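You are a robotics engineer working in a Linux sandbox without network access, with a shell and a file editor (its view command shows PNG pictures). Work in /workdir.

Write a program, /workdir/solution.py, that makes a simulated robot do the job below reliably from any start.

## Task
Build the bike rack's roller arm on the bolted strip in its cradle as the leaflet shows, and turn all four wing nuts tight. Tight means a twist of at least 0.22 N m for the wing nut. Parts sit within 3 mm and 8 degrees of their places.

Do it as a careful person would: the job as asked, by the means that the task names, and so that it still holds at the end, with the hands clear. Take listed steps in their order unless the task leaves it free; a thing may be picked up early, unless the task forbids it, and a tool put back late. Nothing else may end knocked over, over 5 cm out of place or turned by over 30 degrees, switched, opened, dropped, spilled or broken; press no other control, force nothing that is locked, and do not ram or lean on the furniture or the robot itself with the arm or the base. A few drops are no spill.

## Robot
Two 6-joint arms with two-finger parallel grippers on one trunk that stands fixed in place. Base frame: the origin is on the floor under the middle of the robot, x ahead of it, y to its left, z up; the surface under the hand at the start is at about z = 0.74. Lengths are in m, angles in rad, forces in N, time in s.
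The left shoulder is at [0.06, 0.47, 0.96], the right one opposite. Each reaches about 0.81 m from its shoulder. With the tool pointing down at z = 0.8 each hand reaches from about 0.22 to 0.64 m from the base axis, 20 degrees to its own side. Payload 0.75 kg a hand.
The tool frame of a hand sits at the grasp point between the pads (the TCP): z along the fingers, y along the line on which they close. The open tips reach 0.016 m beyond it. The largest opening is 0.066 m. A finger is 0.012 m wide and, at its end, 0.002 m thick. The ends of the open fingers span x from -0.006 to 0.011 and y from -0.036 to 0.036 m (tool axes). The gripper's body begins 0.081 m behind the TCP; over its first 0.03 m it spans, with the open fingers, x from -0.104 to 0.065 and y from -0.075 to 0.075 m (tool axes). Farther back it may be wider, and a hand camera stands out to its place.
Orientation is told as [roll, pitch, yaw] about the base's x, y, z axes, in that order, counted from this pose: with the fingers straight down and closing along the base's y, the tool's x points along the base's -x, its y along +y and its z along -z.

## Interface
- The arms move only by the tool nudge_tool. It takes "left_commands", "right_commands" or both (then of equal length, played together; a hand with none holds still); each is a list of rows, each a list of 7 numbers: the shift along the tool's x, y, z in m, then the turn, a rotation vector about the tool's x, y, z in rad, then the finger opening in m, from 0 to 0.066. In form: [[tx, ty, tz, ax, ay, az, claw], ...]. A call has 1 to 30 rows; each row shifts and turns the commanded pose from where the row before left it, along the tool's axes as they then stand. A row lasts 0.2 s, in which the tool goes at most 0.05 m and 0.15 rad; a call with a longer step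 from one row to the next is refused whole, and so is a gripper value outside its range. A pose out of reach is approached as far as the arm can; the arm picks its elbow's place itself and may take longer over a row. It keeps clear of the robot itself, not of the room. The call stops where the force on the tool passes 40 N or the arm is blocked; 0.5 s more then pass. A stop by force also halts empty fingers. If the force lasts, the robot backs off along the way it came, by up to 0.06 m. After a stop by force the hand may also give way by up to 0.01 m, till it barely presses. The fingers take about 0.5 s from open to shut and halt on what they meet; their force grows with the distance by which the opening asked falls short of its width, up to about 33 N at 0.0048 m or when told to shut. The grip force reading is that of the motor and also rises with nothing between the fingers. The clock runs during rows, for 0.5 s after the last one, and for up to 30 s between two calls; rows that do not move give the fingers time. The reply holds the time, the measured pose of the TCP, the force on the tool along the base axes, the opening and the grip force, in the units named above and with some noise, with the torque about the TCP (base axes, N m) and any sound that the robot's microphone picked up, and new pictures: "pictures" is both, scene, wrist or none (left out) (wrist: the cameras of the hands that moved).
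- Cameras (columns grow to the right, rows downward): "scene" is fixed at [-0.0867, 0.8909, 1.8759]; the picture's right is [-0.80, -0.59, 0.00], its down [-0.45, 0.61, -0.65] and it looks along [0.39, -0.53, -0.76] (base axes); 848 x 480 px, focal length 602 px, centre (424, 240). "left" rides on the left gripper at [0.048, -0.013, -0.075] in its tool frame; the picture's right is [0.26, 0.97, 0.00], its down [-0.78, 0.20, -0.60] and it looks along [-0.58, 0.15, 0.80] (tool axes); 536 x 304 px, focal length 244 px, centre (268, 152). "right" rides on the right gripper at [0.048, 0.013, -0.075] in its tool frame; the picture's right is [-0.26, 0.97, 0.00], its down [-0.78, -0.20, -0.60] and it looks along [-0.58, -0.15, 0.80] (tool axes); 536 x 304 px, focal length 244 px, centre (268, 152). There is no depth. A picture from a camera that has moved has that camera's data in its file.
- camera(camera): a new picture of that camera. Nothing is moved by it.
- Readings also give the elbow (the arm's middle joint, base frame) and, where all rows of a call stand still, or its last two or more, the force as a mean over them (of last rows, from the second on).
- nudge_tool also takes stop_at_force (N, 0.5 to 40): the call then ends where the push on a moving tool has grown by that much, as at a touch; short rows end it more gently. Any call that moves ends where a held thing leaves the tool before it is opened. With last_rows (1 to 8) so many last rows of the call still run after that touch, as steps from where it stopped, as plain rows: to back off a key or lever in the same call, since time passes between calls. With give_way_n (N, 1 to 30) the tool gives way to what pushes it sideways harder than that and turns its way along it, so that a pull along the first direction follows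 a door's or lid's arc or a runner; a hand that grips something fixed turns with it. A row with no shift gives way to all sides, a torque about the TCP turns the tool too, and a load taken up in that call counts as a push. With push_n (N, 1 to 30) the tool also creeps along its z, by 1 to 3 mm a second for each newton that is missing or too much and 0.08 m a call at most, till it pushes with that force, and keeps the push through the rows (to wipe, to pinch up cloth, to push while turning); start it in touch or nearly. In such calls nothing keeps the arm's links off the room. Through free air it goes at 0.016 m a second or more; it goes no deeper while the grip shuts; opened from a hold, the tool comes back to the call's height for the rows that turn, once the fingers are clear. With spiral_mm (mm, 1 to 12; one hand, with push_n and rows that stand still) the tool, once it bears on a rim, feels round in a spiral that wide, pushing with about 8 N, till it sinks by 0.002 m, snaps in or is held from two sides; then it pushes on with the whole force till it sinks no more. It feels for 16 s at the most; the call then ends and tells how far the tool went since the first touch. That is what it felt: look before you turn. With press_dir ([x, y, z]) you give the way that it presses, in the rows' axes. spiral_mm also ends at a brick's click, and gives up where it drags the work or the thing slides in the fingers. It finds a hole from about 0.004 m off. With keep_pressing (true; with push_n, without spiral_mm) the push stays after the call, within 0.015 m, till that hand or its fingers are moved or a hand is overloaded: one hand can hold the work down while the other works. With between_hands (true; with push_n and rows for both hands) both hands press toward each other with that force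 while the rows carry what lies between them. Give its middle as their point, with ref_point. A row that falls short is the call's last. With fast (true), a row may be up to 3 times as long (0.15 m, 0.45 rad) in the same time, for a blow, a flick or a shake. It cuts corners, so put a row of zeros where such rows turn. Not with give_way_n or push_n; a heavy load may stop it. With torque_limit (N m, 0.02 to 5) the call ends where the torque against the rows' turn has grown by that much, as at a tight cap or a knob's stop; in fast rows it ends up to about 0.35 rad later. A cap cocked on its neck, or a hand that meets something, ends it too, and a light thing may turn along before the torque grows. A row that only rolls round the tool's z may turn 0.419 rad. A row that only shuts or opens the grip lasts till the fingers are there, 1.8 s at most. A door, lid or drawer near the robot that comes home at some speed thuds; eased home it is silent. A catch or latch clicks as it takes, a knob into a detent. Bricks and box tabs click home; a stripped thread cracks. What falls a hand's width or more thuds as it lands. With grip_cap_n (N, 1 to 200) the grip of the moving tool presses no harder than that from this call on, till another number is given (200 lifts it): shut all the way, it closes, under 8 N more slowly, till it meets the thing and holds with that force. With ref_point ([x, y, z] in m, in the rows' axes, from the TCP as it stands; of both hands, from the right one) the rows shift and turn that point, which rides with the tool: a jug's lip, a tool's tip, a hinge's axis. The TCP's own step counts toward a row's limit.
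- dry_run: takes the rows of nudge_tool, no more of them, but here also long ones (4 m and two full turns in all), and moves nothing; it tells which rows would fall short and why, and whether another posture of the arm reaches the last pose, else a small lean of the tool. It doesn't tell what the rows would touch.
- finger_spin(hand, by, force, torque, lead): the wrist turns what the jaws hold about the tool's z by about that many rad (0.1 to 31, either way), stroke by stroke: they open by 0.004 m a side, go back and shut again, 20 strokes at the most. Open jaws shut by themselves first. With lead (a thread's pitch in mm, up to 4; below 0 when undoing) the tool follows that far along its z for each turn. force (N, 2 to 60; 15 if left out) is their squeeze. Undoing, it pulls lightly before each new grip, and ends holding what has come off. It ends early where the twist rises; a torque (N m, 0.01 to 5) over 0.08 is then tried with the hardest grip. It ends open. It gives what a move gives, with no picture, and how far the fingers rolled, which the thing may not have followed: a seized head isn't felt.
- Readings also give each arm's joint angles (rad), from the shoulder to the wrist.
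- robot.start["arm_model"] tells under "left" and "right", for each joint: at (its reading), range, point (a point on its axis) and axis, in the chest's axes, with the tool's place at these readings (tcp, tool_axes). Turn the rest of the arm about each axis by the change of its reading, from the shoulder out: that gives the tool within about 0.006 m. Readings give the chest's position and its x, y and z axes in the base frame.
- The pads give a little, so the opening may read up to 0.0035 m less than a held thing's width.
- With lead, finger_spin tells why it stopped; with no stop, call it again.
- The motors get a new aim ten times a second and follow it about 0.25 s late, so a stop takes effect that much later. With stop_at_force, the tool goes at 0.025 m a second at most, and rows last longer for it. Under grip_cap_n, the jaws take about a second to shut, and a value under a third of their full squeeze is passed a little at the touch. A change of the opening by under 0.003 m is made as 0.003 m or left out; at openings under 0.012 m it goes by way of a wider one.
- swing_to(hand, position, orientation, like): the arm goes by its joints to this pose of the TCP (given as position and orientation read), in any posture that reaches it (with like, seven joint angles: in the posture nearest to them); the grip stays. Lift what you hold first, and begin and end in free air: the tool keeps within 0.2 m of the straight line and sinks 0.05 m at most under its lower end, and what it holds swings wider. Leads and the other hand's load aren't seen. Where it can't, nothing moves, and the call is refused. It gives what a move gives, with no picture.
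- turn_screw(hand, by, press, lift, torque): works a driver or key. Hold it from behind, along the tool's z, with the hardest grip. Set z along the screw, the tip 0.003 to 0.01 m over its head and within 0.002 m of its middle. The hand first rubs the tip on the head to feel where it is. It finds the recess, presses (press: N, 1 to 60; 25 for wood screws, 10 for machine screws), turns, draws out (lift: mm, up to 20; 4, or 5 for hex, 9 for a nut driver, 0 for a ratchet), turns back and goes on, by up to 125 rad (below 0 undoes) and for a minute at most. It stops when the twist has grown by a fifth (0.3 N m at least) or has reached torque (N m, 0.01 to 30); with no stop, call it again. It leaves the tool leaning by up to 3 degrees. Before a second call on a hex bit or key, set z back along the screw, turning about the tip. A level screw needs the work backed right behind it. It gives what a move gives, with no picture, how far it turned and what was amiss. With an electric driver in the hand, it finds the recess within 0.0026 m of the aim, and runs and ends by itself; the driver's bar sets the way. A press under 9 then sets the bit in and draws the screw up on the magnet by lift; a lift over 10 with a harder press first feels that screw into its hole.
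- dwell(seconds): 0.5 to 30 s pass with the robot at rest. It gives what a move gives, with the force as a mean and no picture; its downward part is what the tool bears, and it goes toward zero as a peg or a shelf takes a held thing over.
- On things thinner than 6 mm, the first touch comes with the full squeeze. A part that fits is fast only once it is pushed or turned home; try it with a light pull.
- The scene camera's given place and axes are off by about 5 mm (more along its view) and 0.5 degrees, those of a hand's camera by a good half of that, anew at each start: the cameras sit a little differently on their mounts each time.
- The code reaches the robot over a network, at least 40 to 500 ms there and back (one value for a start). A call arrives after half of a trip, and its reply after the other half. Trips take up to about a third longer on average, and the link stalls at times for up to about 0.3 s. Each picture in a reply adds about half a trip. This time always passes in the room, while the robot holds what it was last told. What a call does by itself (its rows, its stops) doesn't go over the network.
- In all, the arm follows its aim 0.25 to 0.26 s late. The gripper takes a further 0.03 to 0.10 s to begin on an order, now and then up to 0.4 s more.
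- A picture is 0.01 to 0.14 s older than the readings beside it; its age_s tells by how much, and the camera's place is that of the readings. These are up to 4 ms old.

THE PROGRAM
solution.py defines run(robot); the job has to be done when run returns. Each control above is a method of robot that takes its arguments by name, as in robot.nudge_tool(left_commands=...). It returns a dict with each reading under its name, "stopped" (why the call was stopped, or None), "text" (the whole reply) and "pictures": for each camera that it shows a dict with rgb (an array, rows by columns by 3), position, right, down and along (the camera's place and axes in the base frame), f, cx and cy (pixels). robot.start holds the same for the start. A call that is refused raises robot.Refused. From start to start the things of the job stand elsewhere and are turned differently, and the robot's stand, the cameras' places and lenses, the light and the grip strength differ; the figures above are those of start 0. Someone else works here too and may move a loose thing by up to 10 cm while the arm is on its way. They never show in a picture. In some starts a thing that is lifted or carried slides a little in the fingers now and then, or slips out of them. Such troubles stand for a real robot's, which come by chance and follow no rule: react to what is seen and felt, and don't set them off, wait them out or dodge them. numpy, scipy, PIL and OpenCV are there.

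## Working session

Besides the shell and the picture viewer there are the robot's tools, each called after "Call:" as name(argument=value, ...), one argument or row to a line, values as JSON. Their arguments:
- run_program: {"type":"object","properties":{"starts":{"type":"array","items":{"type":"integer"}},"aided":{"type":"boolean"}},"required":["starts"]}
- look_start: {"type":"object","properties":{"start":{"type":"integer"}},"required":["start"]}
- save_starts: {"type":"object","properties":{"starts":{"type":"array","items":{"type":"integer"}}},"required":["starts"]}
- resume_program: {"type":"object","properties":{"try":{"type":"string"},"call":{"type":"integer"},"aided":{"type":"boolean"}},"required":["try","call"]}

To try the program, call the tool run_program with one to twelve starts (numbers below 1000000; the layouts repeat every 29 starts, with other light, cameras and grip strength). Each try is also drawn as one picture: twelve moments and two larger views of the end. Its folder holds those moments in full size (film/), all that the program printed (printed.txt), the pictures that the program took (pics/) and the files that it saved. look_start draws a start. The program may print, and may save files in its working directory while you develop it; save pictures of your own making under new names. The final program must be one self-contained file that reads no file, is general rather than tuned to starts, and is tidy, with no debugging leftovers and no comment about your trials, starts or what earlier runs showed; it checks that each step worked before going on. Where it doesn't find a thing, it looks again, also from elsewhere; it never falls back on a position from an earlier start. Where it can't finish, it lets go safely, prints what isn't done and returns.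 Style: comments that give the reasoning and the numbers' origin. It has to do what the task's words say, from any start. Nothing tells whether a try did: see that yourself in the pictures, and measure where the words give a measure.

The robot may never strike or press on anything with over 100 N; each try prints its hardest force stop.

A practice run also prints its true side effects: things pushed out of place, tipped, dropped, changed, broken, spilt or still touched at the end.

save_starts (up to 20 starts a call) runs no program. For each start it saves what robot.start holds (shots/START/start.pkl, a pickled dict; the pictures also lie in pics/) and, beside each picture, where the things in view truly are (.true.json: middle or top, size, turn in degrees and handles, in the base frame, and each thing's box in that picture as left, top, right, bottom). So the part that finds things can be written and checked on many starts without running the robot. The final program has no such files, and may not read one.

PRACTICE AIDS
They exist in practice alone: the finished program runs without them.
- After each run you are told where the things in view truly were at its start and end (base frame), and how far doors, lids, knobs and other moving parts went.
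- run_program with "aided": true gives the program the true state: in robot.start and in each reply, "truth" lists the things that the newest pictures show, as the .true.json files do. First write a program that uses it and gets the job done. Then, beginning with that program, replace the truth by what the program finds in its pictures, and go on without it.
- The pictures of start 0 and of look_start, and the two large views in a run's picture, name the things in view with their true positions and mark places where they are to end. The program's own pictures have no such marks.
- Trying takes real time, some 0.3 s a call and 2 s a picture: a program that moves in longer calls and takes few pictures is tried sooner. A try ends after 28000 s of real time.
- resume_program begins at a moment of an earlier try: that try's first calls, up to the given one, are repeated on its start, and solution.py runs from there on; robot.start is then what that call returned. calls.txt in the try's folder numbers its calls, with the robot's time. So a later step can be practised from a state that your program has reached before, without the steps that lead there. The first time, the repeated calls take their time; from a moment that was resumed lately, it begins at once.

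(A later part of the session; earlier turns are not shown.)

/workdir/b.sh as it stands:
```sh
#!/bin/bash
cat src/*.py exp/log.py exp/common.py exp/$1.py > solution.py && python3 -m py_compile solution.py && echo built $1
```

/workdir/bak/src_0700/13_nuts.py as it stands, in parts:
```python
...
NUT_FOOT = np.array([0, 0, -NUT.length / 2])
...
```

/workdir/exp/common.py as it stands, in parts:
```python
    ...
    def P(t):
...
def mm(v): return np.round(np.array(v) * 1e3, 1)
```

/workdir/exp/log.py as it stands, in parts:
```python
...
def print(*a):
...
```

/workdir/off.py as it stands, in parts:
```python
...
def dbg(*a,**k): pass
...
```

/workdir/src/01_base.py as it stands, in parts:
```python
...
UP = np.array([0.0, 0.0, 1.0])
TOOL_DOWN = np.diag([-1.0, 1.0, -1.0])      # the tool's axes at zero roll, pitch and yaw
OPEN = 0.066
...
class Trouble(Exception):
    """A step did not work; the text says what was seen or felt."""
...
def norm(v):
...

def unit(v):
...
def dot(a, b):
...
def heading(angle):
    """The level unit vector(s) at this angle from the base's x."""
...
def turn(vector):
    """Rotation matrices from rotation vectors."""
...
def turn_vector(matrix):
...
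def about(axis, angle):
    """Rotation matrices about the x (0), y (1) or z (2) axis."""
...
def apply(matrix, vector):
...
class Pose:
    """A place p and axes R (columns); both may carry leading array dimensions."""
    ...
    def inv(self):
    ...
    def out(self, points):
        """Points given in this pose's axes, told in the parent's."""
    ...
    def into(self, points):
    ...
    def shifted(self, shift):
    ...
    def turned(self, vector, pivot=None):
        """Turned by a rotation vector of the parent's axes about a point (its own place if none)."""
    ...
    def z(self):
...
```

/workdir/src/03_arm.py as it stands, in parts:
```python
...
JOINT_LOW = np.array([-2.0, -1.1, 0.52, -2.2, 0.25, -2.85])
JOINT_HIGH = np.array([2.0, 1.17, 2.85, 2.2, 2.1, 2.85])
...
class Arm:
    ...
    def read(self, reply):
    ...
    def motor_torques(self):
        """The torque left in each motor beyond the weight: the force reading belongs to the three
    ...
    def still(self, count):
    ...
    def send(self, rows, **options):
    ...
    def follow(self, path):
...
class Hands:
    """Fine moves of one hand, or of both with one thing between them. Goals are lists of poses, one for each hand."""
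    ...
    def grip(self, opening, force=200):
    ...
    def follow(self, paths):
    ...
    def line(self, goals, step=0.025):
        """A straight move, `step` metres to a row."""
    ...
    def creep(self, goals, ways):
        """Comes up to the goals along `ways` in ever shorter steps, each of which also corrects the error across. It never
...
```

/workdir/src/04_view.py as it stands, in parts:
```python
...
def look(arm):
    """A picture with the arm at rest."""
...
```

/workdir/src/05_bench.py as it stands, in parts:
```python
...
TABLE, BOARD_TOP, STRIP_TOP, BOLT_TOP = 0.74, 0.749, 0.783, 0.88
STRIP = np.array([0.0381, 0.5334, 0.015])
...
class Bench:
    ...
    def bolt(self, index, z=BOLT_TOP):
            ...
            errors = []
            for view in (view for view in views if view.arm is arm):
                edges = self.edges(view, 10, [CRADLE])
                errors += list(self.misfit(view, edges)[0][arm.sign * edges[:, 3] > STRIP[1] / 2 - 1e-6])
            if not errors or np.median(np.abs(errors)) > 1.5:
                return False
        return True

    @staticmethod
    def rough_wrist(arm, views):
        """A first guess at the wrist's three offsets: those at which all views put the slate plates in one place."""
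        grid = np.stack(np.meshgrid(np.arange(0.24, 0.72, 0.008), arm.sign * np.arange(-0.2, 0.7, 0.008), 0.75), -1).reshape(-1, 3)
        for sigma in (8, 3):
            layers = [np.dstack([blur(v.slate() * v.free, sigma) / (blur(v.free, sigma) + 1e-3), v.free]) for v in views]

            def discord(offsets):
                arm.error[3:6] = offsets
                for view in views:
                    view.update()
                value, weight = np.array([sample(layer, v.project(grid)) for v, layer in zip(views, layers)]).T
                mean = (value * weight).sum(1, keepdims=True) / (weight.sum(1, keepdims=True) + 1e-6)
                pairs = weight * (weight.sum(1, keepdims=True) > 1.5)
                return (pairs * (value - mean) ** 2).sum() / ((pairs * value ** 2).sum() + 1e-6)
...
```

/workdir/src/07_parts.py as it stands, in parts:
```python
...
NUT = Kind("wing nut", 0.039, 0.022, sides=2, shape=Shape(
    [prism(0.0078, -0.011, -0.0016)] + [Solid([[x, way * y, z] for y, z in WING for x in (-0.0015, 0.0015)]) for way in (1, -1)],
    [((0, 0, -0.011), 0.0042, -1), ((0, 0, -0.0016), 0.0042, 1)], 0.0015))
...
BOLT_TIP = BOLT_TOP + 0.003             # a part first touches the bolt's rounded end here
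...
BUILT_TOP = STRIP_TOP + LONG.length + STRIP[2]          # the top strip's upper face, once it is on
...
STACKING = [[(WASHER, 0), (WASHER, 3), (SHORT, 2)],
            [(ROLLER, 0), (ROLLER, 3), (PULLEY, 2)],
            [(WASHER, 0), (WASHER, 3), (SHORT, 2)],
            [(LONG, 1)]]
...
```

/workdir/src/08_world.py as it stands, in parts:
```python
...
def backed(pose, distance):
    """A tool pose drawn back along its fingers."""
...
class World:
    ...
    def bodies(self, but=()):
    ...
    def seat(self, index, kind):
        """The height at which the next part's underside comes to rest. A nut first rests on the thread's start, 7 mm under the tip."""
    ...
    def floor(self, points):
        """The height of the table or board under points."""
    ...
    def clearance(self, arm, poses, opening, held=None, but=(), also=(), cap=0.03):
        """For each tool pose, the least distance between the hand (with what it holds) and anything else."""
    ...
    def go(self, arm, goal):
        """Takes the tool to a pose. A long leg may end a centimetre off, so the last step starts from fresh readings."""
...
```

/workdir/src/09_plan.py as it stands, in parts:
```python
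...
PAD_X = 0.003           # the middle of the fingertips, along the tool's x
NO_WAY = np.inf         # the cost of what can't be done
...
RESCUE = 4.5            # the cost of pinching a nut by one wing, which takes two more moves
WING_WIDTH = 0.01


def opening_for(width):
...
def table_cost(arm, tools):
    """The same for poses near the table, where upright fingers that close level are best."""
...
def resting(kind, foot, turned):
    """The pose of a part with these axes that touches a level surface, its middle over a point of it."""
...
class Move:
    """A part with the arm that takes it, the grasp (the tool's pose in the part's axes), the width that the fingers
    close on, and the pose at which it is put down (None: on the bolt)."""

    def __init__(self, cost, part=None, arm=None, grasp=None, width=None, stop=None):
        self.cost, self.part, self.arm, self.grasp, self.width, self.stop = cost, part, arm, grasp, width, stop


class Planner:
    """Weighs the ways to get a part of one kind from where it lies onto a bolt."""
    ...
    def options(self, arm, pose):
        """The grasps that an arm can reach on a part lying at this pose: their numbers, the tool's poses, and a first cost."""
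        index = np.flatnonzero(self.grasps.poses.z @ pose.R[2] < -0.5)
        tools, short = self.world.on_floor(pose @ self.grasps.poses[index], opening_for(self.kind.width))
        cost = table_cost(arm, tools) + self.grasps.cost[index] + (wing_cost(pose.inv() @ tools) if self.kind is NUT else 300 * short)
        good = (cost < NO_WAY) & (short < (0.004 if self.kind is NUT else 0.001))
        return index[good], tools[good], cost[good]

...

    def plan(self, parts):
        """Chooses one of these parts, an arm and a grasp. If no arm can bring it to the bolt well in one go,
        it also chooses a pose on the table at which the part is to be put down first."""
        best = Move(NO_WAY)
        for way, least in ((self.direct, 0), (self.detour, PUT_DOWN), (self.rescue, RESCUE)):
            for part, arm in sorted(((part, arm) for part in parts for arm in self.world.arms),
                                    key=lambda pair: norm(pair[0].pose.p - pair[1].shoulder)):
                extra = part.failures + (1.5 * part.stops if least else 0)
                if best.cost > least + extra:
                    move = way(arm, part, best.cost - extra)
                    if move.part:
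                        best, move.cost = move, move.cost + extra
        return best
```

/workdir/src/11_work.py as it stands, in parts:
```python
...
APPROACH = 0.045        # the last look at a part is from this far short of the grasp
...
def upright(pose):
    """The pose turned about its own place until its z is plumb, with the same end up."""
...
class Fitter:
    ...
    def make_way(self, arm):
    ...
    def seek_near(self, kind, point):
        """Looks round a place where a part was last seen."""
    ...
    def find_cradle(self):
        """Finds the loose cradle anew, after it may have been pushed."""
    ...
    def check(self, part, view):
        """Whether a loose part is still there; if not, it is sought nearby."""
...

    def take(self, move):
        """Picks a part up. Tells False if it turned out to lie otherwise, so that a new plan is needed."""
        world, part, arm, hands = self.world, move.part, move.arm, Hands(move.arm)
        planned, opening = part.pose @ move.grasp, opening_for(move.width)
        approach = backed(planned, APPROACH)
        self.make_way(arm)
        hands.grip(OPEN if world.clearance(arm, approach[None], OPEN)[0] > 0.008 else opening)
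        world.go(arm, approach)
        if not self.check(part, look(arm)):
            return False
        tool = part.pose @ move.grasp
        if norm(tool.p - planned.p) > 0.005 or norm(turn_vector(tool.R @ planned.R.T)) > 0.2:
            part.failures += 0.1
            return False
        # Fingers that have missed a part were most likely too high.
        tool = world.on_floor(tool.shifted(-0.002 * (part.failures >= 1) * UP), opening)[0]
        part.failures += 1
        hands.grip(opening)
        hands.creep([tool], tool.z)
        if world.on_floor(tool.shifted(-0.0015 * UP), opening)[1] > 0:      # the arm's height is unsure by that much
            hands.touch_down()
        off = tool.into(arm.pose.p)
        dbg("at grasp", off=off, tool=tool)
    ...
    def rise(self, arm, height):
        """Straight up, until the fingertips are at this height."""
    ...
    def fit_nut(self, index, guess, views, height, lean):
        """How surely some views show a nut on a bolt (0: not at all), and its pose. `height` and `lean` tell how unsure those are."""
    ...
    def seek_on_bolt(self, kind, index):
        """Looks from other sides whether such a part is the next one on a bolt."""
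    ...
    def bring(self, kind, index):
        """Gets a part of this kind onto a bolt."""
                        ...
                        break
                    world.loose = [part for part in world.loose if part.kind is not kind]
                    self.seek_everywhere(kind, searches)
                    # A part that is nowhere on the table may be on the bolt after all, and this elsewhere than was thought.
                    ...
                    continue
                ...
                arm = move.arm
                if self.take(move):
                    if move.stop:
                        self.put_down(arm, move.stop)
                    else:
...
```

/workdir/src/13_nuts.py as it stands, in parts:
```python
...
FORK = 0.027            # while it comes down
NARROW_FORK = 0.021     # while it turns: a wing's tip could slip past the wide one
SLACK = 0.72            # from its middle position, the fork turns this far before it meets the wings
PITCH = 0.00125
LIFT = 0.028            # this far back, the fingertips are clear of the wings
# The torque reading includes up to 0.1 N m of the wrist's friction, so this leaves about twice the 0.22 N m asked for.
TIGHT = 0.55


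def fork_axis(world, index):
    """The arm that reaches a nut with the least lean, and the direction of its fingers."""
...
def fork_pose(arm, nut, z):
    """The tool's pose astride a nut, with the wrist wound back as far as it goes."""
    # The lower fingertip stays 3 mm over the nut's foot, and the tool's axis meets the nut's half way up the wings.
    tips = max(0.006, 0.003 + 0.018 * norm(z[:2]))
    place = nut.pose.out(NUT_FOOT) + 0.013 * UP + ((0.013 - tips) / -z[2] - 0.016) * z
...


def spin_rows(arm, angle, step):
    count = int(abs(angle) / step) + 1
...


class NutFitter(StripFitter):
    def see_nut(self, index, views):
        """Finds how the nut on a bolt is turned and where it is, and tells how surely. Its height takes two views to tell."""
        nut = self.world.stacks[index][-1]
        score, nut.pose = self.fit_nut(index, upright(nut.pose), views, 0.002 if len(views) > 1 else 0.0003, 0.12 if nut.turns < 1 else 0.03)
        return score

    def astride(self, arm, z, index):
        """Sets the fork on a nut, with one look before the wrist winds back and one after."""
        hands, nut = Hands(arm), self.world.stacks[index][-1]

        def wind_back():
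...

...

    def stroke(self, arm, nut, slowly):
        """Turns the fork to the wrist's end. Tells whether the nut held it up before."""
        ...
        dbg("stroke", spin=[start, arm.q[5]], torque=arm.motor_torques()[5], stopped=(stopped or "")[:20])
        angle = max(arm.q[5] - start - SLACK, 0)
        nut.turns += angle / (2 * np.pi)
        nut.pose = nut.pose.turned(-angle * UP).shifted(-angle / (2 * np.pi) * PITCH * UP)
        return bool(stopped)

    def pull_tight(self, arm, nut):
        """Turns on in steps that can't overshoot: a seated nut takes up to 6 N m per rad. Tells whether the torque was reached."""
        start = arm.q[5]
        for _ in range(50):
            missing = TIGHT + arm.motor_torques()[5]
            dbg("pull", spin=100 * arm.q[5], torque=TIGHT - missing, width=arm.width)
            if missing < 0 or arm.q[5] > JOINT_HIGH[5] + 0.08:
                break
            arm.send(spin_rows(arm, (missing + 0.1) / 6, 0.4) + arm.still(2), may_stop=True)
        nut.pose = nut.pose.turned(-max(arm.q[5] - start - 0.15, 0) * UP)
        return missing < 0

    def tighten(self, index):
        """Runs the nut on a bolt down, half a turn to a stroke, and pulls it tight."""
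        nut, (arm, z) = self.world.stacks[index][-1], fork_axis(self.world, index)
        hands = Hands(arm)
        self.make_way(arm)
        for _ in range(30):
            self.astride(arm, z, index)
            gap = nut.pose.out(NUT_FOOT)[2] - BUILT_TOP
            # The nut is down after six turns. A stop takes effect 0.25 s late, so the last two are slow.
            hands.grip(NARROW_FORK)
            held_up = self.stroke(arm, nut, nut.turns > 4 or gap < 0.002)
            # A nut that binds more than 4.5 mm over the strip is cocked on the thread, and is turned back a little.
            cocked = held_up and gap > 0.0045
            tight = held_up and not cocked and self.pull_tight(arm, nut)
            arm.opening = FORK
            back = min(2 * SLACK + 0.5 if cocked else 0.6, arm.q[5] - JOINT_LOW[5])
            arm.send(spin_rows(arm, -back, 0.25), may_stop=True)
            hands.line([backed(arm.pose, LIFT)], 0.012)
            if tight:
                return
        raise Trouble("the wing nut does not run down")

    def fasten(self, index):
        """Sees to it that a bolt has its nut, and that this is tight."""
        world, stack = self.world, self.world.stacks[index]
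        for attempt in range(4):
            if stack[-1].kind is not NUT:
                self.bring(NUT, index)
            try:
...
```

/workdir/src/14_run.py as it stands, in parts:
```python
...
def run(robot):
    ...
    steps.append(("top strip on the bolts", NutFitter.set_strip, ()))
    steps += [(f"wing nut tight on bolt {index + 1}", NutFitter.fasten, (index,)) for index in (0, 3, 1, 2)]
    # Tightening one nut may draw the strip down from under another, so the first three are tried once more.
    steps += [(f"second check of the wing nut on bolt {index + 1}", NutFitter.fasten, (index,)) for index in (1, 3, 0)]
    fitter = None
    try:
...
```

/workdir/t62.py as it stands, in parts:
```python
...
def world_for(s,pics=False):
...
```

```bash
cd /workdir; cp -r src bak/src_0830; python3 - <<'E'
import re
p='src/13_nuts.py'
s=open(p).read()
s=s.replace('''PITCH = 0.00125
''','''PITCH = 0.00125
TRAVEL = 0.0075         # from the thread's start down to the strip: six turns
''')
s=s.replace('''    # The lower fingertip stays 3 mm over the nut's foot, and the tool's axis meets the nut's half way up the wings.
    tips = max(0.006, 0.003 + 0.018 * norm(z[:2]))''','''    # The lower fingertip stays 4 mm or more over the nut's foot, and the tool's axis meets the nut's half way up the wings.
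    tips = max(0.008, 0.004 + 0.016 * norm(z[:2]))''')
s=s.replace('''def spin_rows(''','''def gap_under(pose):
    """How high over the top strip a nut's foot is."""
    return pose.out(NUT_FOOT)[2] - BUILT_TOP


def spin_rows(''')
a=s.index('    def see_nut'); b=s.index('    def astride')
s=s[:a]+'''    def see_nut(self, index, views):
        """Finds how the nut on a bolt is turned and where it is, and tells how surely. Its height takes two views
        to tell and is unsure even then, so the search for it starts half way to what the turns made give."""
        nut = self.world.stacks[index][-1]
        guess = upright(nut.pose).shifted((max(TRAVEL - nut.turns * PITCH, 0) - gap_under(nut.pose)) / 2 * UP)
        score, pose = self.fit_nut(index, guess, views, 0.002 if len(views) > 1 else 0.0003, 0.12 if nut.turns < 1 else 0.03)
        nut.pose = pose.shifted((np.clip(gap_under(pose), 0, TRAVEL + 0.0015) - gap_under(pose)) * UP)
        return score

'''+s[b:]
a=s.index('    def pull_tight')
s=s[:a]+'''    def pull_tight(self, arm, nut):
        """Turns on in steps that can't overshoot: a seated nut takes up to 6 N m per rad. Tells whether the torque was reached.
        A fork that bears on one wing only walks off the nut, and has to be set anew."""
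        start, place = arm.q[5], arm.pose.p
        for _ in range(50):
            missing = TIGHT + arm.motor_torques()[5]
            dbg("pull", spin=100 * arm.q[5], torque=TIGHT - missing, width=arm.width, drift=norm(arm.pose.p - place))
            if missing < 0 or arm.q[5] > JOINT_HIGH[5] + 0.08 or norm(arm.pose.p - place) > 0.004:
                break
            arm.send(spin_rows(arm, (missing + 0.1) / 6, 0.4) + arm.still(2), may_stop=True)
        self.note_turn(nut, arm.q[5] - start - 0.15)
        return missing < 0

    def tighten(self, index):
        """Runs the nut on a bolt down, half a turn to a stroke, and pulls it tight."""
        nut, (arm, z) = self.world.stacks[index][-1], fork_axis(self.world, index)
        hands = Hands(arm)
        self.make_way(arm)
        for _ in range(30):
            self.astride(arm, z, index)
            gap = gap_under(nut.pose)
            # A stop takes effect 0.25 s late, so the last two turns are slow.
            hands.grip(NARROW_FORK)
            held_up = self.stroke(arm, nut, nut.turns > 4 or gap < 0.002)
            # A nut that binds while it is still high is cocked on the thread, and is turned back a little.
            cocked = held_up and nut.turns < 3 and gap > 0.004
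            tight = held_up and not cocked and self.pull_tight(arm, nut)
            arm.opening = FORK
            back = min(2 * SLACK + 0.5 if cocked else 0.35, arm.q[5] - JOINT_LOW[5])
            arm.send(spin_rows(arm, -back, 0.25), may_stop=True)
            hands.line([backed(arm.pose, LIFT)], 0.012)
            if tight:
                return
        raise Trouble("the wing nut does not run down")

    def fasten(self, index):
        """Sees to it that a bolt has its nut, and that this is tight."""
        world, stack = self.world, self.world.stacks[index]
        for attempt in range(4):
            if stack[-1].kind is not NUT:
                self.bring(NUT, index)
            try:
                return self.tighten(index)
            except Trouble as trouble:
                print(f"Trying again: {trouble}.")
                dbg("trouble", str(trouble))
                self.rise(fork_axis(world, index)[0], BOLT_TIP + 0.03)
                # Only a nut that has not taken the thread yet can have fallen off.
                if stack[-1].turns < 2:
                    turns = stack.pop().turns
                    if self.seek_on_bolt(NUT, index):
                        stack[-1].turns = turns
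                    else:
                        self.seek_near(NUT, world.bolt(index).p)
                elif attempt:
                    self.find_cradle()
        raise Trouble(f"the wing nut on bolt {index + 1} could not be tightened")

    def recheck(self):
        """Tightening one nut may draw the strip down from under another. So they are tried in turn, until none has given way since."""
        waiting = list(NUT_ORDER[-2::-1])
        for _ in range(12):
            index = waiting.pop(0)
            before = self.world.stacks[index][-1].turns
            self.fasten(index)
            given = 2 * np.pi * (self.world.stacks[index][-1].turns - before)
            dbg("given", index, angle=100 * given)
            if given > 0.5:
                waiting += [other for other in NUT_ORDER if other != index and other not in waiting]
            if not waiting:
                return
        raise Trouble("the wing nuts keep giving way")
'''
s=s.replace('''        angle = max(arm.q[5] - start - SLACK, 0)
        nut.turns += angle / (2 * np.pi)
        nut.pose = nut.pose.turned(-angle * UP).shifted(-angle / (2 * np.pi) * PITCH * UP)
        return bool(stopped)''','''        self.note_turn(nut, arm.q[5] - start - SLACK)
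        return bool(stopped)''')
s=s.replace('''    def stroke(self''','''    @staticmethod
    def note_turn(nut, angle):
        turns = max(angle, 0) / (2 * np.pi)
        nut.turns += turns
        nut.pose = nut.pose.turned(-2 * np.pi * turns * UP).shifted(-turns * PITCH * UP)

    def stroke(self''')
s=s.replace('''TIGHT = 0.55
''','''TIGHT = 0.55
NUT_ORDER = (0, 3, 1, 2)    # the ends first, so that the strip is held level
''')
open(p,'w').write(s)
p='src/14_run.py'
s=open(p).read()
a=s.index('    steps += [(f"wing nut tight'); b=s.index('    fitter = None')
s=s[:a]+'''    steps += [(f"wing nut tight on bolt {index + 1}", NutFitter.fasten, (index,)) for index in NUT_ORDER]
    steps.append(("last check of the wing nuts", NutFitter.recheck, ()))
'''+s[b:]
open(p,'w').write(s)
E
python3 t77.py 030_start18 2>/dev/null | head -30; ls runs | tail -12
```

```text
663 bolt 0 stroke 3.48 pull -0.02 T1.08 yaw [-74.0, -102.0, -102.0, -102.0] z 0.879 tipz 3.6 Fz 0.4 seq [np.float64(0.12), np.float64(1.08)]
850 bolt 3 stroke 1.12 pull 1.88 T0.56 yaw [100.0, 80.0, -23.0, -23.0] z 0.88 tipz 1.0 Fz 1.8 seq [np.float64(0.47), np.float64(0.49), np.float64(0.45), np.float64(0.49), np.float64(0.56)]
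1164 bolt 1 stroke 3.12 pull 0.25 T0.60 yaw [-110.0, -115.0, -123.0, -123.0] z 0.88 tipz 1.4 Fz 6.9 seq [np.float64(0.46), np.float64(0.49), np.float64(0.53), np.float64(0.54), np.float64(0.6)]
1451 bolt 2 stroke 2.93 pull 0.27 T0.56 yaw [159.0, 78.0, 65.0, 65.0] z 0.88 tipz 12.1 Fz -0.4 seq [np.float64(0.45), np.float64(0.47), np.float64(0.51), np.float64(0.54), np.float64(0.56)]
1471 bolt 1 stroke 1.42 pull 3.24 T0.06 yaw [-123.0, -155.0, 100.0, 100.0] z 0.881 tipz -1.6 Fz 3.5 seq [np.float64(0.04), np.float64(-0.01), np.float64(0.01), np.float64(0.06), np.float64(0.06)]
1531 bolt 1 stroke 0.78 pull 0.04 T0.57 yaw [100.0, 100.0, 100.0, 100.0] z 0.88 tipz -0.8 Fz 1.8 seq [np.float64(0.07), np.float64(0.57)]
1546 bolt 3 stroke 0.76 pull 0.02 T0.89 yaw [-23.0, -23.0, -23.0, -23.0] z 0.88 tipz 0.8 Fz 1.5 seq [np.float64(-0.01), np.float64(0.89)]
1560 bolt 0 stroke 0.79 pull 0.03 T0.69 yaw [-102.0, -102.0, -102.0, -102.0] z 0.88 tipz 3.2 Fz 0.7 seq [np.float64(0.06), np.float64(0.69)]
029_start10
029_start3
029_start4
029_start7
030_start12
030_start13
030_start14
030_start15
030_start16
030_start18
030_start19
030_start20
```

```bash
cd /workdir; cat t75.py; cat t62.py; cat par.sh; cat t68.py; cat exp/full.py exp/common.py exp/log.py
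```

```text
from off import *
R=Run('030_start20'); W=R.world(250); W.loose=[p for p in W.loose if p.kind is not PULLEY]
calls=[i for i in range(251,275) if R.L[i][2].get('pictures')][:4]; print(calls)
V=[R.view(i) for i in calls]; F=NutFitter(W); F.find(PULLEY,V,np.array([.578,-.185,.754]),(.15,.15))
P=[p for p in W.loose if p.kind is PULLEY]; print([(p.pose.p,p.score,p.pose.z) for p in P])
if P:
    pl=Planner(W,PULLEY,2)
    for a in W.arms:
        i,t,c=pl.options(a,P[0].pose); cr=pl.crowding(a,P[0],t,PULLEY.width) if len(i) else c; print(a.side,len(i),(cr<9).sum(), pl.direct(a,P[0],99).cost, pl.detour(a,P[0],99).cost)
cv2.imwrite('pics/v.png',np.hstack([show(v,P+[W.top_strip,W.cradle],np.array([.625,-.14,.75]),half=90,s=2) for v in V[:3]])[...,::-1])
# cache a world per layout (after search) and list the nuts' ways
from off import *
import sys,os
def world_for(s,pics=False):
    c='cache/world%d.pkl'%s
    arms,B,V,T=cal(s,pics or not os.path.exists(c))
    if not os.path.exists(c):
        W=World(arms,B); W.others.append(find_leaflet(W,V)); F=NutFitter(W)
        W.loose=[F.settle(p) for p in Search(W,V).parts(SUPPLY,W.cradle.pose.p,(0.3,0.63))]
        pickle.dump(state_of(W),open(c,'wb'))
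    return world_of(pickle.load(open(c,'rb')),arms),V,T
if __name__=='__main__':
  for s in map(int,sys.argv[1:]):
    W,V,T=world_for(s); W.loose=[p for p in W.loose if p.kind is NUT]; W.strip_on=True; W.top_strip.pose=W.bolted.pose.shifted((BUILT_TOP-STRIP[2]/2)*UP)
    P=Planner(W,NUT,1); out=[]

    for n in W.loose:
        t=min([t for t in T if t['name']=='wing nut'],key=lambda t:norm(t['centre']-n.pose.p))
        d=min(P.detour(a,n,9).cost for a in W.arms)
        w=min(P.rescue(a,n,9).cost for a in W.arms)
        out.append('t%d/%d r%.0f z%.0f e%.0f D%.1f W%.1f'%(t['tilt'],np.degrees(np.arccos(n.pose.z[2])),np.degrees(np.arcsin(abs(n.pose.R[2,1]))),(n.pose.p[2]-.74)*1e3,1e3*norm(t['centre']-n.pose.p),d,w))
    print(s,' | '.join(out),flush=True)
#!/bin/bash
# par.sh script starts... : two processes
export OMP_NUM_THREADS=1 OPENBLAS_NUM_THREADS=1; s=$1; shift; a=(); b=(); i=0
for x in "$@"; do if ((i++%2)); then b+=($x); else a+=($x); fi; done
python3 $s ${a[@]} > /tmp/a.txt 2>&1 & python3 $s ${b[@]} > /tmp/b.txt 2>&1; wait; cat /tmp/a.txt /tmp/b.txt
from off import *
import sys,collections
for d in sorted(sum([glob.glob('runs/%s*'%a) for a in sys.argv[1:]],[])):
    D,S=pickle.load(open(d+'/dbg.pkl','rb')); line=''
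    for c,t,a,k in D:
        if t=='move': line+=' %s%d%s'%(a[0][:2],a[1],a[2][0])+('v' if k['stop'] else '')
        if t=='strip plan': line+=' STRIP'
        if t=='pressed': line+='+' if k['depth']>(.0045 if a[0]=='wing nut' else .0055) else '-'
        if t=='trouble': line+='!%d'%c
    print(d[5:],line)
def main(robot): _run(robot)
NAMED = {k.name: k for k in GRASPS}
def state_of(w):
    P = lambda p: (p.kind.name, p.pose.p, p.pose.R, p.failures, p.turns, p.stops)
    return dict(cradle=(w.cradle.pose.p, w.cradle.pose.R), places=w.bench.places.copy(), bleed=w.bench.bleed.copy(), errors=[a.error.copy() for a in w.arms], loose=[P(p) for p in w.loose],
                stacks=[[P(p) for p in s] for s in w.stacks], top=(w.top_strip.pose.p, w.top_strip.pose.R), leaflet=(w.others[1].pose.p, w.others[1].pose.R),
                strip_on=w.strip_on, opening=[a.opening for a in w.arms], mounts=[(a.mount.p, a.mount.R) for a in w.arms],
                held=[P(a.held) if a.held and hasattr(a.held, 'kind') else None for a in w.arms])
def world_of(S, arms):
    def P(t):
        p = Part(NAMED[t[0]], Pose(t[1], t[2])); p.failures = t[3]; p.turns, p.stops = t[4:] if len(t) > 4 else (0, 0); return p
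    for a, e, o, m, h in zip(arms, S['errors'], S['opening'], S['mounts'], S['held']): a.error = e; a.opening = o; a.mount = Pose(*m); a.held = P(h) if h else None
    B = Bench(arms); B.ends = True; B.places = S['places']; B.bleed = S['bleed']; w = World(arms, B)
    w.loose = [P(t) for t in S['loose']]; w.stacks = [[P(t) for t in s] for s in S['stacks']]
    w.top_strip.pose = Pose(*S['top']); w.others.append(Body(LEAFLET_SHAPE, Pose(*S['leaflet']))); w.strip_on = S['strip_on']
    if 'cradle' in S: w.cradle.pose = w.bolted.pose = Pose(*S['cradle'])
    return w
def restore(robot, run, call):
    """call: index in that run's own log"""
    S = [s for c, _, s in pickle.load(open('/workdir/runs/%s/dbg.pkl' % run, 'rb'))[1] if c == call or call < 0][-1]
    st = pickle.load(open('/workdir/shots/%s/start.pkl' % run.split('_start')[1], 'rb'))
    now = robot.start; robot.start = st
    arms = [Arm(robot, s) for s in ('left', 'right')]; robot.start = now
    for a in arms: a.read(now)
    return world_of(S, arms)
def mm(v): return np.round(np.array(v) * 1e3, 1)


import pickle, time, traceback, sys
np.set_printoptions(precision=4, suppress=True, linewidth=200)
LOG = []; DBG = []; STATES = []
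def plain(v):
    if isinstance(v, Pose): return ('pose', v.p.copy(), v.R.copy())
    if isinstance(v, (list, tuple)): return [plain(x) for x in v]
    return v
def dbg(tag, *a, **k):
    if tag == 'state': return STATES.append((len(LOG) - 1, a[1:], state_of(a[0])))
    DBG.append((len(LOG) - 1, tag, plain(a), {n: plain(v) for n, v in k.items()}))
class Logged:
    def __init__(s, robot):
        s.r = robot; s.start = robot.start; s.Refused = robot.Refused; s.log = LOG; LOG.append(('start', {}, robot.start))
    def __getattr__(s, name):
        def call(**kw):
            r = getattr(s.r, name)(**kw); s.log.append((name, kw, r)); return r
        return call
    def dump(s):
        pickle.dump(s.log, open('log.pkl', 'wb')); pickle.dump((DBG, STATES), open('dbg.pkl', 'wb'))
_run = globals().get('run')
def run(robot):
    robot = Logged(robot)
    try: main(robot)
    except Exception as e: print("EXC", repr(e)[:150], [(f.name, f.lineno) for f in traceback.extract_tb(e.__traceback__)][3:])
    finally: robot.dump()
_print = print
def print(*a):
    t = ' '.join(map(str, a)); _print(t.replace('Trying again: ', '').replace('a move was stopped: stopped in ', '')[:260 if t.startswith('EXC') else 70])
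```

```bash
cd /workdir; cat t79.py; python3 t79.py 02 03 2>&1 | tail -20; cat src/07_parts.py
```

```text
# things that jumped while no hand was within 8 cm of them
from off import *
import sys
for d in sorted(sum([glob.glob('runs/%s*'%a) for a in sys.argv[1:]],[])):
    L=pickle.load(open(d+'/log.pkl','rb')); D,_=pickle.load(open(d+'/dbg.pkl','rb')); known=[]; out=[]
    for c,(n,kw,r) in enumerate(L):
        if 'left_position' not in r: continue
        hands=np.array([r['left_position'],r['right_position']])
        for k in known: k['touched']|=norm(hands-k['p']).min()<.035
        for t in r.get('truth') or []:
            p=np.array(t['centre']); same=[k for k in known if k['name']==t['name']]
            m=min(same,key=lambda k:norm(k['p']-p),default=None)
            if m and norm(m['p']-p)<.025: m['p']=p; continue
            if m and not m['touched'] and norm(m['p']-p)<.11 and c>45 and p[2]<.8 and norm(hands-p).min()>.03:
                if not any(x['name']==t['name'] and norm(x['centre']-m['p'])<.01 for x in r['truth']):
                    out.append((c,t['name'],m['p'].tolist(),p.tolist(),[(a[0],cc) for cc,tg,a,k in D if tg=='move' and cc<=c][-1:])); m['p']=p; continue
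            known.append(dict(name=t['name'],p=p,touched=norm(hands-p).min()<.035))
    print(d[5:],out)
026_start7 [(180, 'rack roller', [0.386, 0.339, 0.77], [0.378, 0.278, 0.77], [('roller', 176)])]
026_start8 []
026_start9 []
027_start7 []
028_start10 []
028_start3 []
028_start4 []
028_start7 []
029_start10 [(93, 'short spacer', [0.414, 0.244, 0.754], [0.354, 0.29, 0.754], [('wing nut', 91)])]
029_start3 []
029_start4 []
029_start7 []
030_start12 []
030_start13 []
030_start14 []
030_start15 []
030_start16 []
030_start18 [(427, 'top strip', [0.622, 0.168, 0.769], [0.617, 0.112, 0.77], [('long spacer', 379)])]
030_start19 []
030_start20 [(249, 'rope pulley', [0.569, -0.19, 0.754], [0.617, -0.146, 0.747], [('pulley', 243)])]


# ---------------------------------------------------------------- the parts

class Kind:
    """A kind of part, with its hole along z and its origin in the middle. `width` is what the fingers span.
    The sizes are those measured in close pictures; `bevel` is what its rounded edges take off the visible length."""

    def __init__(self, name, width, length, sides=24, bevel=0.0006, shape=None):
        self.name, self.width, self.length, self.sides = name, width, length, sides
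        end = length / 2 - bevel
        self.shape = shape or Shape([prism(width / 2, -end, end, sides)],
                                    [((0, 0, way * length / 2), 0.0043, way) for way in (1, -1)], 0.003)
        self.skin = np.vstack([solid.skin(0.008) for solid in self.shape.solids])


WING = np.array([(7.0, -8.8), (10.7, -8.7), (19.5, 1.7), (19.0, 8.2), (15.7, 10.2), (11.3, 8.0), (6.7, -1.0)]) / 1000
NUT = Kind("wing nut", 0.039, 0.022, sides=2, shape=Shape(
    [prism(0.0078, -0.011, -0.0016)] + [Solid([[x, way * y, z] for y, z in WING for x in (-0.0015, 0.0015)]) for way in (1, -1)],
    [((0, 0, -0.011), 0.0042, -1), ((0, 0, -0.0016), 0.0042, 1)], 0.0015))
NUT_FOOT = np.array([0, 0, -NUT.length / 2])
WASHER = Kind("washer", 0.024, 0.005)
ROLLER = Kind("roller", 0.035, 0.06)
PULLEY = Kind("pulley", 0.05, 0.014)
SHORT = Kind("short spacer", 0.0353, 0.028, sides=8, bevel=0.0003)
LONG = Kind("long spacer", 0.0353, 0.071, sides=8, bevel=0.0003)

BOLT_TIP = BOLT_TOP + 0.003             # a part first touches the bolt's rounded end here
STRIP_SEEN = np.outer(STRIP / 2 + [0.0004, 0.0004, 0], (-1, 1))      # the bright wood seems a little larger than it is


def strip_shape(origin, within=np.inf):
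    """The top strip, with its origin this far along it."""
    return Shape([box(STRIP_SEEN[0], STRIP_SEEN[1] - origin, STRIP_SEEN[2])],
                 [((0, y - origin, way * STRIP[2] / 2), 0.0043, way) for y in BOLT_Y for way in (1, -1)], 0.004, within)


STRIP_SHAPE = strip_shape(0)
# Each hand deals with its own end of the top strip, as a part whose origin is in the end hole.
STRIP_ENDS = {index: Kind("top strip", STRIP[0], STRIP[2], shape=strip_shape(BOLT_Y[index], 0.16)) for index in (0, 3)}


def bolt_solid(foot, y=0.0):
    """A bolt with its chamfered end; the origin is the top of its full width."""
    ring = heading(np.arange(24) * np.pi / 12)
    return Solid(np.vstack([radius * ring + (0, y, z) for radius, z in ((0.0039, foot), (0.0039, 0), (0.0031, 0.0016))]))


def bolt_site(index, strip_top):
    """One bolt with the strip that it stands out of."""
    foot = strip_top - BOLT_TOP
    strip = box(STRIP_SEEN[0], STRIP_SEEN[1] - BOLT_Y[index], (foot - STRIP[2], foot))
    bolts = [bolt_solid(foot, y - BOLT_Y[index]) for y in BOLT_Y]
    return Shape([strip] + bolts, [((0, y - BOLT_Y[index], foot), 0.0048, 1) for y in BOLT_Y],
                 [0.005] + [0.002 if k == index else 0.005 for k in range(4)], within=0.19)


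BUILT_TOP = STRIP_TOP + LONG.length + STRIP[2]          # the top strip's upper face, once it is on
BOLT_SITES = [[bolt_site(index, top) for index in range(4)] for top in (STRIP_TOP, BUILT_TOP)]
BOLT_FACE = np.vstack([radius * heading(np.arange(12) * np.pi / 6) for radius in (0.001, 0.0022)]) + 0.0016 * UP
BOLT_ENDS = [Shape([bolt_solid(top - BOLT_TOP)], spacing=0.0015, within=0.02) for top in (STRIP_TOP, BUILT_TOP)]


def fixture_shape(fixture, kinds):
    return [box(*np.c_[centre - half, centre + half]) for owner, kind, centre, half in BLOCKS if owner == fixture and kind in kinds]


def board_shape(bare, collared):
    """A board with a 6 mm peg at all but one of its eight places. Those for flat parts stand on a collar."""
    solids = fixture_shape(LEFT_BOARD, ["plate"])
    for k, at in enumerate((x, y) for x in (-0.105, -0.035, 0.035, 0.105) for y in (-0.033, 0.033)):
        foot = BOARD_TOP + COLLAR * (k in collared)
        solids += [prism(0.003, foot, foot + 0.006, 12, at)] * (k != bare)
        solids += [prism(0.0075, BOARD_TOP, foot, 12, at)] if k in collared else []
    return Shape(solids, spacing=0.006)


COLLAR = 0.008
BOLTED_SHAPE = Shape(fixture_shape(CRADLE, ["strip"]) + [prism(0.004, STRIP_TOP, BOLT_TIP, 12, (0, y)) for y in BOLT_Y], spacing=0.006)
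CRADLE_SHAPE = Shape(fixture_shape(CRADLE, ["plate", "stop"]), spacing=0.006)
REST_SHAPE = Shape(fixture_shape(SPARE, ["stop"]), spacing=0.006)
BOARD_SHAPES = [board_shape(bare=5, collared=(2, 3)), board_shape(bare=6, collared=(2, 3, 4))]
# The leaflet is an A3 sheet on a tent-shaped stand; its origin is under the middle of its lower edge.
LEAFLET_SHAPE = Shape([Solid([[x, y, z] for x, z in ((0, TABLE), (0.135, 1.0), (0.2, TABLE)) for y in (-0.21, 0.21)])], spacing=0.008)
# The plate that carries the arms, and the arms' turrets.
STAND_SHAPE = Shape([box((-0.3, 0.195), (-0.62, 0.62), (0.7, 0.84))] + [prism(0.09, 0.84, 1.0, 12, (0.06, y)) for y in (-0.47, 0.47)], spacing=1)
HAND_BULK = Shape([box((-0.11, 0.07), (-0.08, 0.08), (-0.24, 0.02))], spacing=1)

# What goes on which bolt, step by step as the leaflet shows.
STACKING = [[(WASHER, 0), (WASHER, 3), (SHORT, 2)],
            [(ROLLER, 0), (ROLLER, 3), (PULLEY, 2)],
            [(WASHER, 0), (WASHER, 3), (SHORT, 2)],
            [(LONG, 1)]]


class Part(Body):
    def __init__(self, kind, pose):
        super().__init__(kind.shape, pose)
        self.kind = kind
        self.score, self.views = 1.0, []        # how well it was recognised, and in which views
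        self.failures = 0                       # a cost for what has gone wrong with it
        self.turns = 0.0                        # of a nut on a bolt: how far it has been turned
        self.stops = 0                          # how often it has been put down on its way
```

View /workdir/start0/pics/000_scene.png

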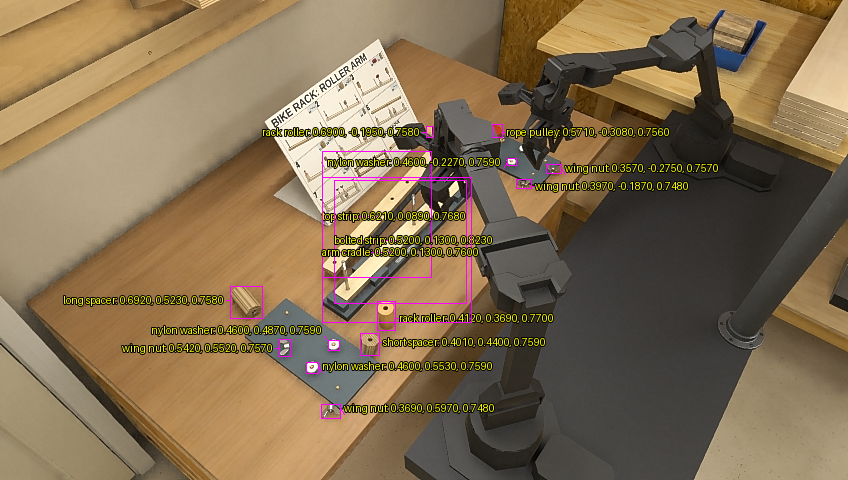

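```bash
cd /workdir; ./b.sh full; cat > t80.py <<'E'
# no-plan rate for displaced parts
from t62 import *
import time
ORDER=sum(STACKING,[])+[(NUT,i) for i in (0,3,1,2)]
def case(s,k):
    W,V,T=world_for(s); rng=np.random.default_rng(100*s+k)
    step=rng.integers(len(ORDER)); kind,idx=ORDER[step]
    for kd,i in ORDER[:step]:
        c=[p for p in W.loose if p.kind is kd]
        if not c: continue
        p=c[rng.integers(len(c))]; W.loose.remove(p)
        if kd is NUT and not W.strip_on: W.strip_on=True; W.top_strip.pose=W.bolted.pose.shifted((BUILT_TOP-STRIP[2]/2)*UP)
        p.pose=Pose(np.r_[W.bolt(i).p[:2],W.seat(i,kd)+kd.length/2]); W.stacks[i].append(p)
    if kind is NUT: W.strip_on=True; W.top_strip.pose=W.bolted.pose.shifted((BUILT_TOP-STRIP[2]/2)*UP)
    c=[p for p in W.loose if p.kind is kind]
    if not c: return
    p=c[rng.integers(len(c))]
    for _ in range(100):
        q=p.pose.p+rng.uniform(.05,.1)*heading(rng.uniform(0,7))
        pose=resting(kind,q*[1,1,0]+TABLE*UP,p.pose.R); sk=pose.out(kind.skin)
        if min(b.gap(sk,.05).min() for b in W.bodies([p]))>.008 and pose.p[0]>.28: break
    else: return
    p.pose=pose
    return W,p,idx
if __name__=='__main__':
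  for s in map(int,sys.argv[1:]):
    out=[]
    for k in range(8):
        c=case(s,k)
        if not c: continue
        W,p,idx=c; m=Planner(W,p.kind,idx).plan([p])
        out.append('%s%.1f'%(p.kind.name[:2],m.cost) if m.part else 'NONE(k%d %s %s up%.0f far %.2f)'%(k,p.kind.name,p.pose.p[:2].round(2),abs(p.pose.z[2]),min(norm((a.shoulder-p.pose.p)[:2]) for a in W.arms)))
    print(s,' '.join(out),flush=True)
E
time timeout 570 ./par.sh t80.py $(seq 0 28)
```

```text
built full
0 wi0.8 wa2.7 wi2.3 wi0.9 wi2.4 lo1.1 wa2.7 wi2.5
2 wa0.5 ro1.3 sh1.9 ro1.2 wi1.8 wa2.5 wa2.5 wa2.5
4 wi0.9 wa0.5 wi6.0 lo0.0 wi1.9 ro1.3 wi0.6 sh1.3
6 ro0.0 ro0.0 sh0.0 wa0.5 sh1.2 ro0.0 lo0.3 wi2.1
8 wa2.6 wa0.5 pu1.2 wi4.9 pu0.1 ro1.8 wa0.5 wa0.5
10 sh0.9 wi2.3 sh0.6 ro1.2 wi4.9 wa2.8 wa2.7 wa1.0
12 lo0.2 wi1.8 lo0.2 wi2.7 lo0.2 wa0.5 ro0.2 sh0.3
14 wa2.4 wi2.3 sh0.0 wi2.4 wi2.4 wa0.5 wi1.8 lo0.8
16 pu0.1 ro0.0 pu0.1 wi3.6 wi0.0 sh0.2 sh0.2 wa0.5
18 wi1.7 wi1.4 ro1.6 NONE(k3 wing nut [0.58 0.4 ] up0 far 0.53) wi5.3 wa2.7 wa2.7
20 ro1.2 wa2.5 wi2.6 wi1.9 lo0.0 ro0.4 sh0.0 pu0.6
22 wa2.7 wi5.0 wa0.5 sh0.2 sh0.2 wi4.9 wi4.7 lo0.0
24 lo0.6 lo0.6 wi4.6 ro0.0 sh0.2 lo0.6 ro0.7 wa2.7
26 wa0.5 wa2.7 wi2.4 wi2.4 ro2.0 lo0.6 wa2.6 NONE(k7 long spacer [0.68 0.62] up0 far 0.64)
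28 ro1.7 wa0.5 lo1.0 ro0.2 wa2.8 wa2.8 wa2.6 wi0.8
1 wi5.3 ro1.2 wa0.5 wa2.4 lo0.2 ro0.0 wa0.5 wa2.7
3 wa0.5 ro0.3 wi1.7 pu0.3 wi1.7 ro0.4 wi5.6 wi0.8
5 lo0.8 wi2.9 sh0.0 ro1.2 wi5.4 wi2.7 lo1.4
7 ro1.4 NONE(k1 washer [0.47 0.55] up1 far 0.41) wa0.5 wi3.0 lo0.0 ro1.4 wi2.0 ro0.0
9 sh0.7 lo0.2 wi2.4 wi0.0 wi1.4 lo0.2 wa2.6
11 wa2.7 ro1.5 pu0.0 pu0.2 wi3.0 wi3.2 ro0.3 wi1.8
13 wa0.7 wa2.4 wa2.9 wa2.4 wi1.7 sh0.0 wi3.0 sh0.0
15 wa0.5 wi1.8 wa0.5 wi1.7 ro0.1 sh0.9
17 wa2.7 wi4.1 ro0.1 wi2.7 wa2.7 NONE(k5 washer [ 0.42 -0.36] up1 far 0.38) ro0.3 NONE(k7 long spacer [0.67 0.71] up0 far 0.66)
19 wi2.9 NONE(k1 washer [0.45 0.64] up1 far 0.42) wi1.8 wa0.5 wi1.8 pu0.5 wi2.8
21 wi4.5 pu0.6 wa2.8 wa2.8 lo0.0 NONE(k5 washer [0.46 0.62] up1 far 0.43) ro2.1 sh0.5
23 wa0.5 ro1.2 wa2.6 ro0.7 wa2.7 sh0.0 lo1.0 wi1.7
25 sh0.1 wi5.0 lo0.3 pu0.3 pu0.3 wa0.5 wi0.6 wa0.5
27 sh0.6 wi1.8 wa2.4 wi0.8 wa0.7 wa0.5 wa2.4
real	7m39.661s
user	14m22.249s
sys	0m7.182s
```

```bash
cd /workdir; python3 - <<'E'
p='src/09_plan.py'
s=open(p).read()
s=s.replace('''WING_WIDTH = 0.01
''','''DRAG = 8.0              # the cost of dragging a part to where it can be taken
WING_WIDTH = 0.01
''')
s=s.replace('''    close on, and the pose at which it is put down (None: on the bolt)."""''','''    close on (0: they drag it), and the pose at which it is put down (None: on the bolt)."""''')
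s=s.replace('''    def plan(self, parts):''','''    def drag(self, arm, part, limit):
        """A part that is hemmed in or too far off for any grasp is drawn 4 cm under the shut fingertips, to where it has more room."""
        world, skin = self.world, part.pose.out(self.kind.skin)
        outward = unit((part.pose.p - arm.shoulder) * [1, 1, 0])
        leans = turn(np.outer(np.arange(0, 1.1, 0.15), np.cross(outward, UP)))
        turns = (leans[:, None] @ about(2, np.arange(12) * np.pi / 6) @ TOOL_DOWN).reshape(-1, 3, 3)
        tools = Pose(np.r_[part.pose.p[:2], skin[:, 2].max()] - apply(turns, (PAD_X, 0, 0.015)), turns)
        cost = table_cost(arm, tools) + np.where(world.clearance(arm, backed(tools, 0.04), OPEN) > 0.003, 0, NO_WAY)
        best = Move(limit)
        for shift, doubt in zip(0.04 * heading(np.arange(12) * np.pi / 6), self.doubt(part, 12)):
            steps = np.linspace(0, 1, 5)[:, None] * shift
            room = np.min([body.gap((skin + steps[:, None] + 0.001 * UP).reshape(-1, 3), 0.04).reshape(5, -1).min(1) for body in world.bodies([part])], 0)
            total = DRAG + cost + table_cost(arm, tools.shifted(shift)) - 40 * room[-1] + 20 * dot(shift, outward) + doubt + 2.5
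            for k in np.argsort(total)[:20] if room.min() > min(room[0], 0.002) - 0.001 else ():
                if total[k] < best.cost and world.clearance(arm, tools[k].shifted(steps), 0, but=[part]).min() > 0.002:
                    best = Move(total[k], part, arm, part.pose.inv() @ tools[k], 0, part.pose.shifted(shift))
        return best

    def plan(self, parts):''')
s=s.replace('(self.rescue, RESCUE)):','(self.rescue, RESCUE), (self.drag, DRAG)):')
open(p,'w').write(s)
p='src/11_work.py'
s=open(p).read()
a=s.index('    def take(self, move)'); b=s.index('        # Fingers that have missed')
s=s[:a]+'''    def come_near(self, move):
        """Takes a last look at a part from close by. Gives the tool's pose on it, or None if it lies otherwise than was planned for."""
        world, part, arm = self.world, move.part, move.arm
        planned = part.pose @ move.grasp
        approach = backed(planned, APPROACH)
        self.make_way(arm)
        Hands(arm).grip(OPEN if world.clearance(arm, approach[None], OPEN)[0] > 0.008 else opening_for(move.width))
        world.go(arm, approach)
        if not self.check(part, look(arm)):
            return None
        tool = part.pose @ move.grasp
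        if norm(tool.p - planned.p) > 0.005 or norm(turn_vector(tool.R @ planned.R.T)) > 0.2:
            part.failures += 0.1
            return None
        return tool

    def drag(self, move):
        """Presses the shut fingertips on a part with a few newtons, and draws it over the table."""
        part, arm, hands = move.part, move.arm, Hands(move.arm)
        shift, tool = move.stop.p - part.pose.p, self.come_near(move)
        if tool:
            part.failures += 0.5
            hands.grip(0)
            hands.creep([tool], tool.z)
            steps = np.linspace(0, 1, 8)[:, None]
            hands.follow([tool.shifted(np.vstack([-0.007 * steps * UP, steps * shift - 0.007 * UP]))])
            part.pose = part.pose.shifted((arm.pose.p - tool.p) * [1, 1, 0])
            dbg("dragged", off=arm.pose.p - tool.p, force=arm.force)
            hands.line([backed(arm.pose, APPROACH).shifted(0.005 * UP)], 0.015)
            hands.grip(OPEN)
            self.check(part, look(arm))

    def take(self, move):
        """Picks a part up. Tells False if a new plan is needed."""
        world, part, arm, hands = self.world, move.part, move.arm, Hands(move.arm)
        tool, opening = self.come_near(move), opening_for(move.width)
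        if not tool:
            return False
        approach = arm.pose
'''+s[b:]
s=s.replace('''                if self.take(move):
                    if move.stop:''','''                if move.width == 0:
                    self.drag(move)
                elif self.take(move):
                    if move.stop:''')
open(p,'w').write(s)
E
./b.sh full; cat > t81.py <<'E'
from t80 import *
for s,k in ((18,3),(26,7),(7,1),(17,5),(17,7),(19,1),(21,5)):
    W,p,idx=case(s,k); out=[]
    for n in range(4):
        t=time.time(); m=Planner(W,p.kind,idx).plan([p])
        if not m.part: out.append('NONE'); break
        out.append('%.1f %s %s (%.0fs)'%(m.cost,m.arm.side[0],mm(m.stop.p-p.pose.p)[:2] if m.width==0 else 'take',time.time()-t))
        if m.width: break
        p.pose=m.stop; p.failures+=.5
    print(s,k,p.kind.name,out,flush=True)
E
python3 t81.py
```

```text
built full
18 3 wing nut ['NONE']
26 7 long spacer ['8.5 l [-40.   0.] (0s)', '8.8 l [-40.   0.] (1s)', '1.9 l take (1s)']
7 1 washer ['NONE']
17 5 washer ['NONE']
17 7 long spacer ['8.7 l [-34.6 -20. ] (1s)', '8.8 l [-34.6 -20. ] (1s)', '2.1 l take (0s)']
19 1 washer ['NONE']
21 5 washer ['NONE']
```

```bash
cd /workdir; cat > t82.py <<'E'
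from t80 import *
for s,k in ((18,3),(7,1),(17,5),(19,1),(21,5)):
    W,p,idx=case(s,k); sk=p.pose.out(p.kind.skin)
    print(s,k,p.pose.p,'floor',W.floor(p.pose.p[None]),[ (type(b).__name__,round(1e3*b.gap(sk,.05).min(),1),b.pose.into(p.pose.p).round(3).tolist()) for b in W.bodies([p]) if b.gap(sk,.05).min()<.03])
print(TABLE,BOARD_TOP)
E
python3 t82.py; sed -n 1,113p src/02_solid.py | grep -n "def gap" -A18
```

```text
18 3 [0.5844 0.3952 0.749 ] floor [0.74] [('Body', np.float64(28.0), [0.06, 0.262, 0.749]), ('Body', np.float64(9.5), [0.06, 0.262, 0.749])]
7 1 [0.4678 0.5467 0.7419] floor [0.74] [('Body', np.float64(14.9), [0.035, 0.089, 0.742]), ('Part', np.float64(18.6), [0.006, 0.048, -0.042])]
17 5 [ 0.4246 -0.358   0.7419] floor [0.74] [('Body', np.float64(22.6), [-0.071, -0.097, 0.742])]
19 1 [0.4479 0.6414 0.7419] floor [0.74] []
21 5 [0.4564 0.6242 0.7419] floor [0.74] [('Body', np.float64(26.6), [-0.035, 0.101, 0.742])]
0.74 0.749
17:    def gap(self, points):
18-        """The distance of points from the body (a little too small off its edges; below 0 inside)."""
19-        return (points @ self.planes[:, :3].T + self.planes[:, 3]).max(-1)
20-
21-    def hides(self, eye, points):
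22-        """Whether the body lies between the eye and each point."""
23-        start = self.planes[:, :3] @ eye + self.planes[:, 3]
24-        closing = (eye - points) @ self.planes[:, :3].T
25-        share = start / np.where(closing == 0, 1e-12, closing)
26-        return np.where(closing >= 0, share, 0).max(1) < np.where(closing < 0, share, 1).min(1).clip(None, 1)
27-
28-    def along_edges(self, spacing):
29-        """Points along all edges, with each one's edge."""
30-        counts = np.maximum(np.round(norm(self.edges[:, 1] - self.edges[:, 0]) / spacing), 1).astype(int)
31-        edge = np.repeat(np.arange(len(counts)), counts)
32-        share = np.concatenate([(np.arange(n) + 0.5) / n for n in counts])[:, None]
33-        return self.edges[edge, 0] * (1 - share) + self.edges[edge, 1] * share, edge
34-
35-    def skin(self, spacing):
--
104:    def gap(self, points, cap):
105-        """Distances of points from the body, up to a cap."""
106-        gap = np.full(len(points), float(cap))
107-        corners = self.pose.out(self.shape.corners)
108-        near = np.flatnonzero(points[:, 2] < corners[:, 2].max() + cap)
109-        near = near[((points[near] > corners.min(0) - cap) & (points[near] < corners.max(0) + cap)).all(1)]
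110-        local = self.pose.into(points[near])
111-        for solid in self.shape.solids if len(near) else ():
112-            gap[near] = np.minimum(gap[near], solid.gap(local))
113-        return gap
```

```bash
cd /workdir; sed -i 's/(short < (0.004 if self.kind is NUT else 0.001))/(short < (0.004 if self.kind is NUT else 0.003))/' src/09_plan.py; ./b.sh full; cat > t82.py <<'E'
from t80 import *
for s,k in ((18,3),(7,1),(17,5),(19,1),(21,5)):
    W,p,idx=case(s,k); P=Planner(W,p.kind,idx)
    print(s,k,idx,p.pose.z,[[round(w(a,p,99).cost,1) for w in (P.direct,P.detour,P.rescue,P.drag)]+[len(P.options(a,p.pose)[0])] for a in W.arms])
E
python3 t82.py
```

```text
built full
18 3 2 [0.8873 0.4612 0.    ] [[99, 99, 99, 99, 4], [99, 99, 99, 99, 0]]
7 1 3 [0. 0. 1.] [[99, np.float64(2.7), 99, 99, 307], [99, 99, 99, 99, 0]]
17 5 3 [0. 0. 1.] [[99, 99, 99, 99, 0], [np.float64(0.7), np.float64(2.6), 99, 99, 302]]
19 1 3 [0. 0. 1.] [[99, np.float64(2.8), 99, 99, 313], [99, 99, 99, 99, 0]]
21 5 3 [0. 0. 1.] [[99, np.float64(2.8), 99, 99, 307], [99, 99, 99, 99, 0]]
```

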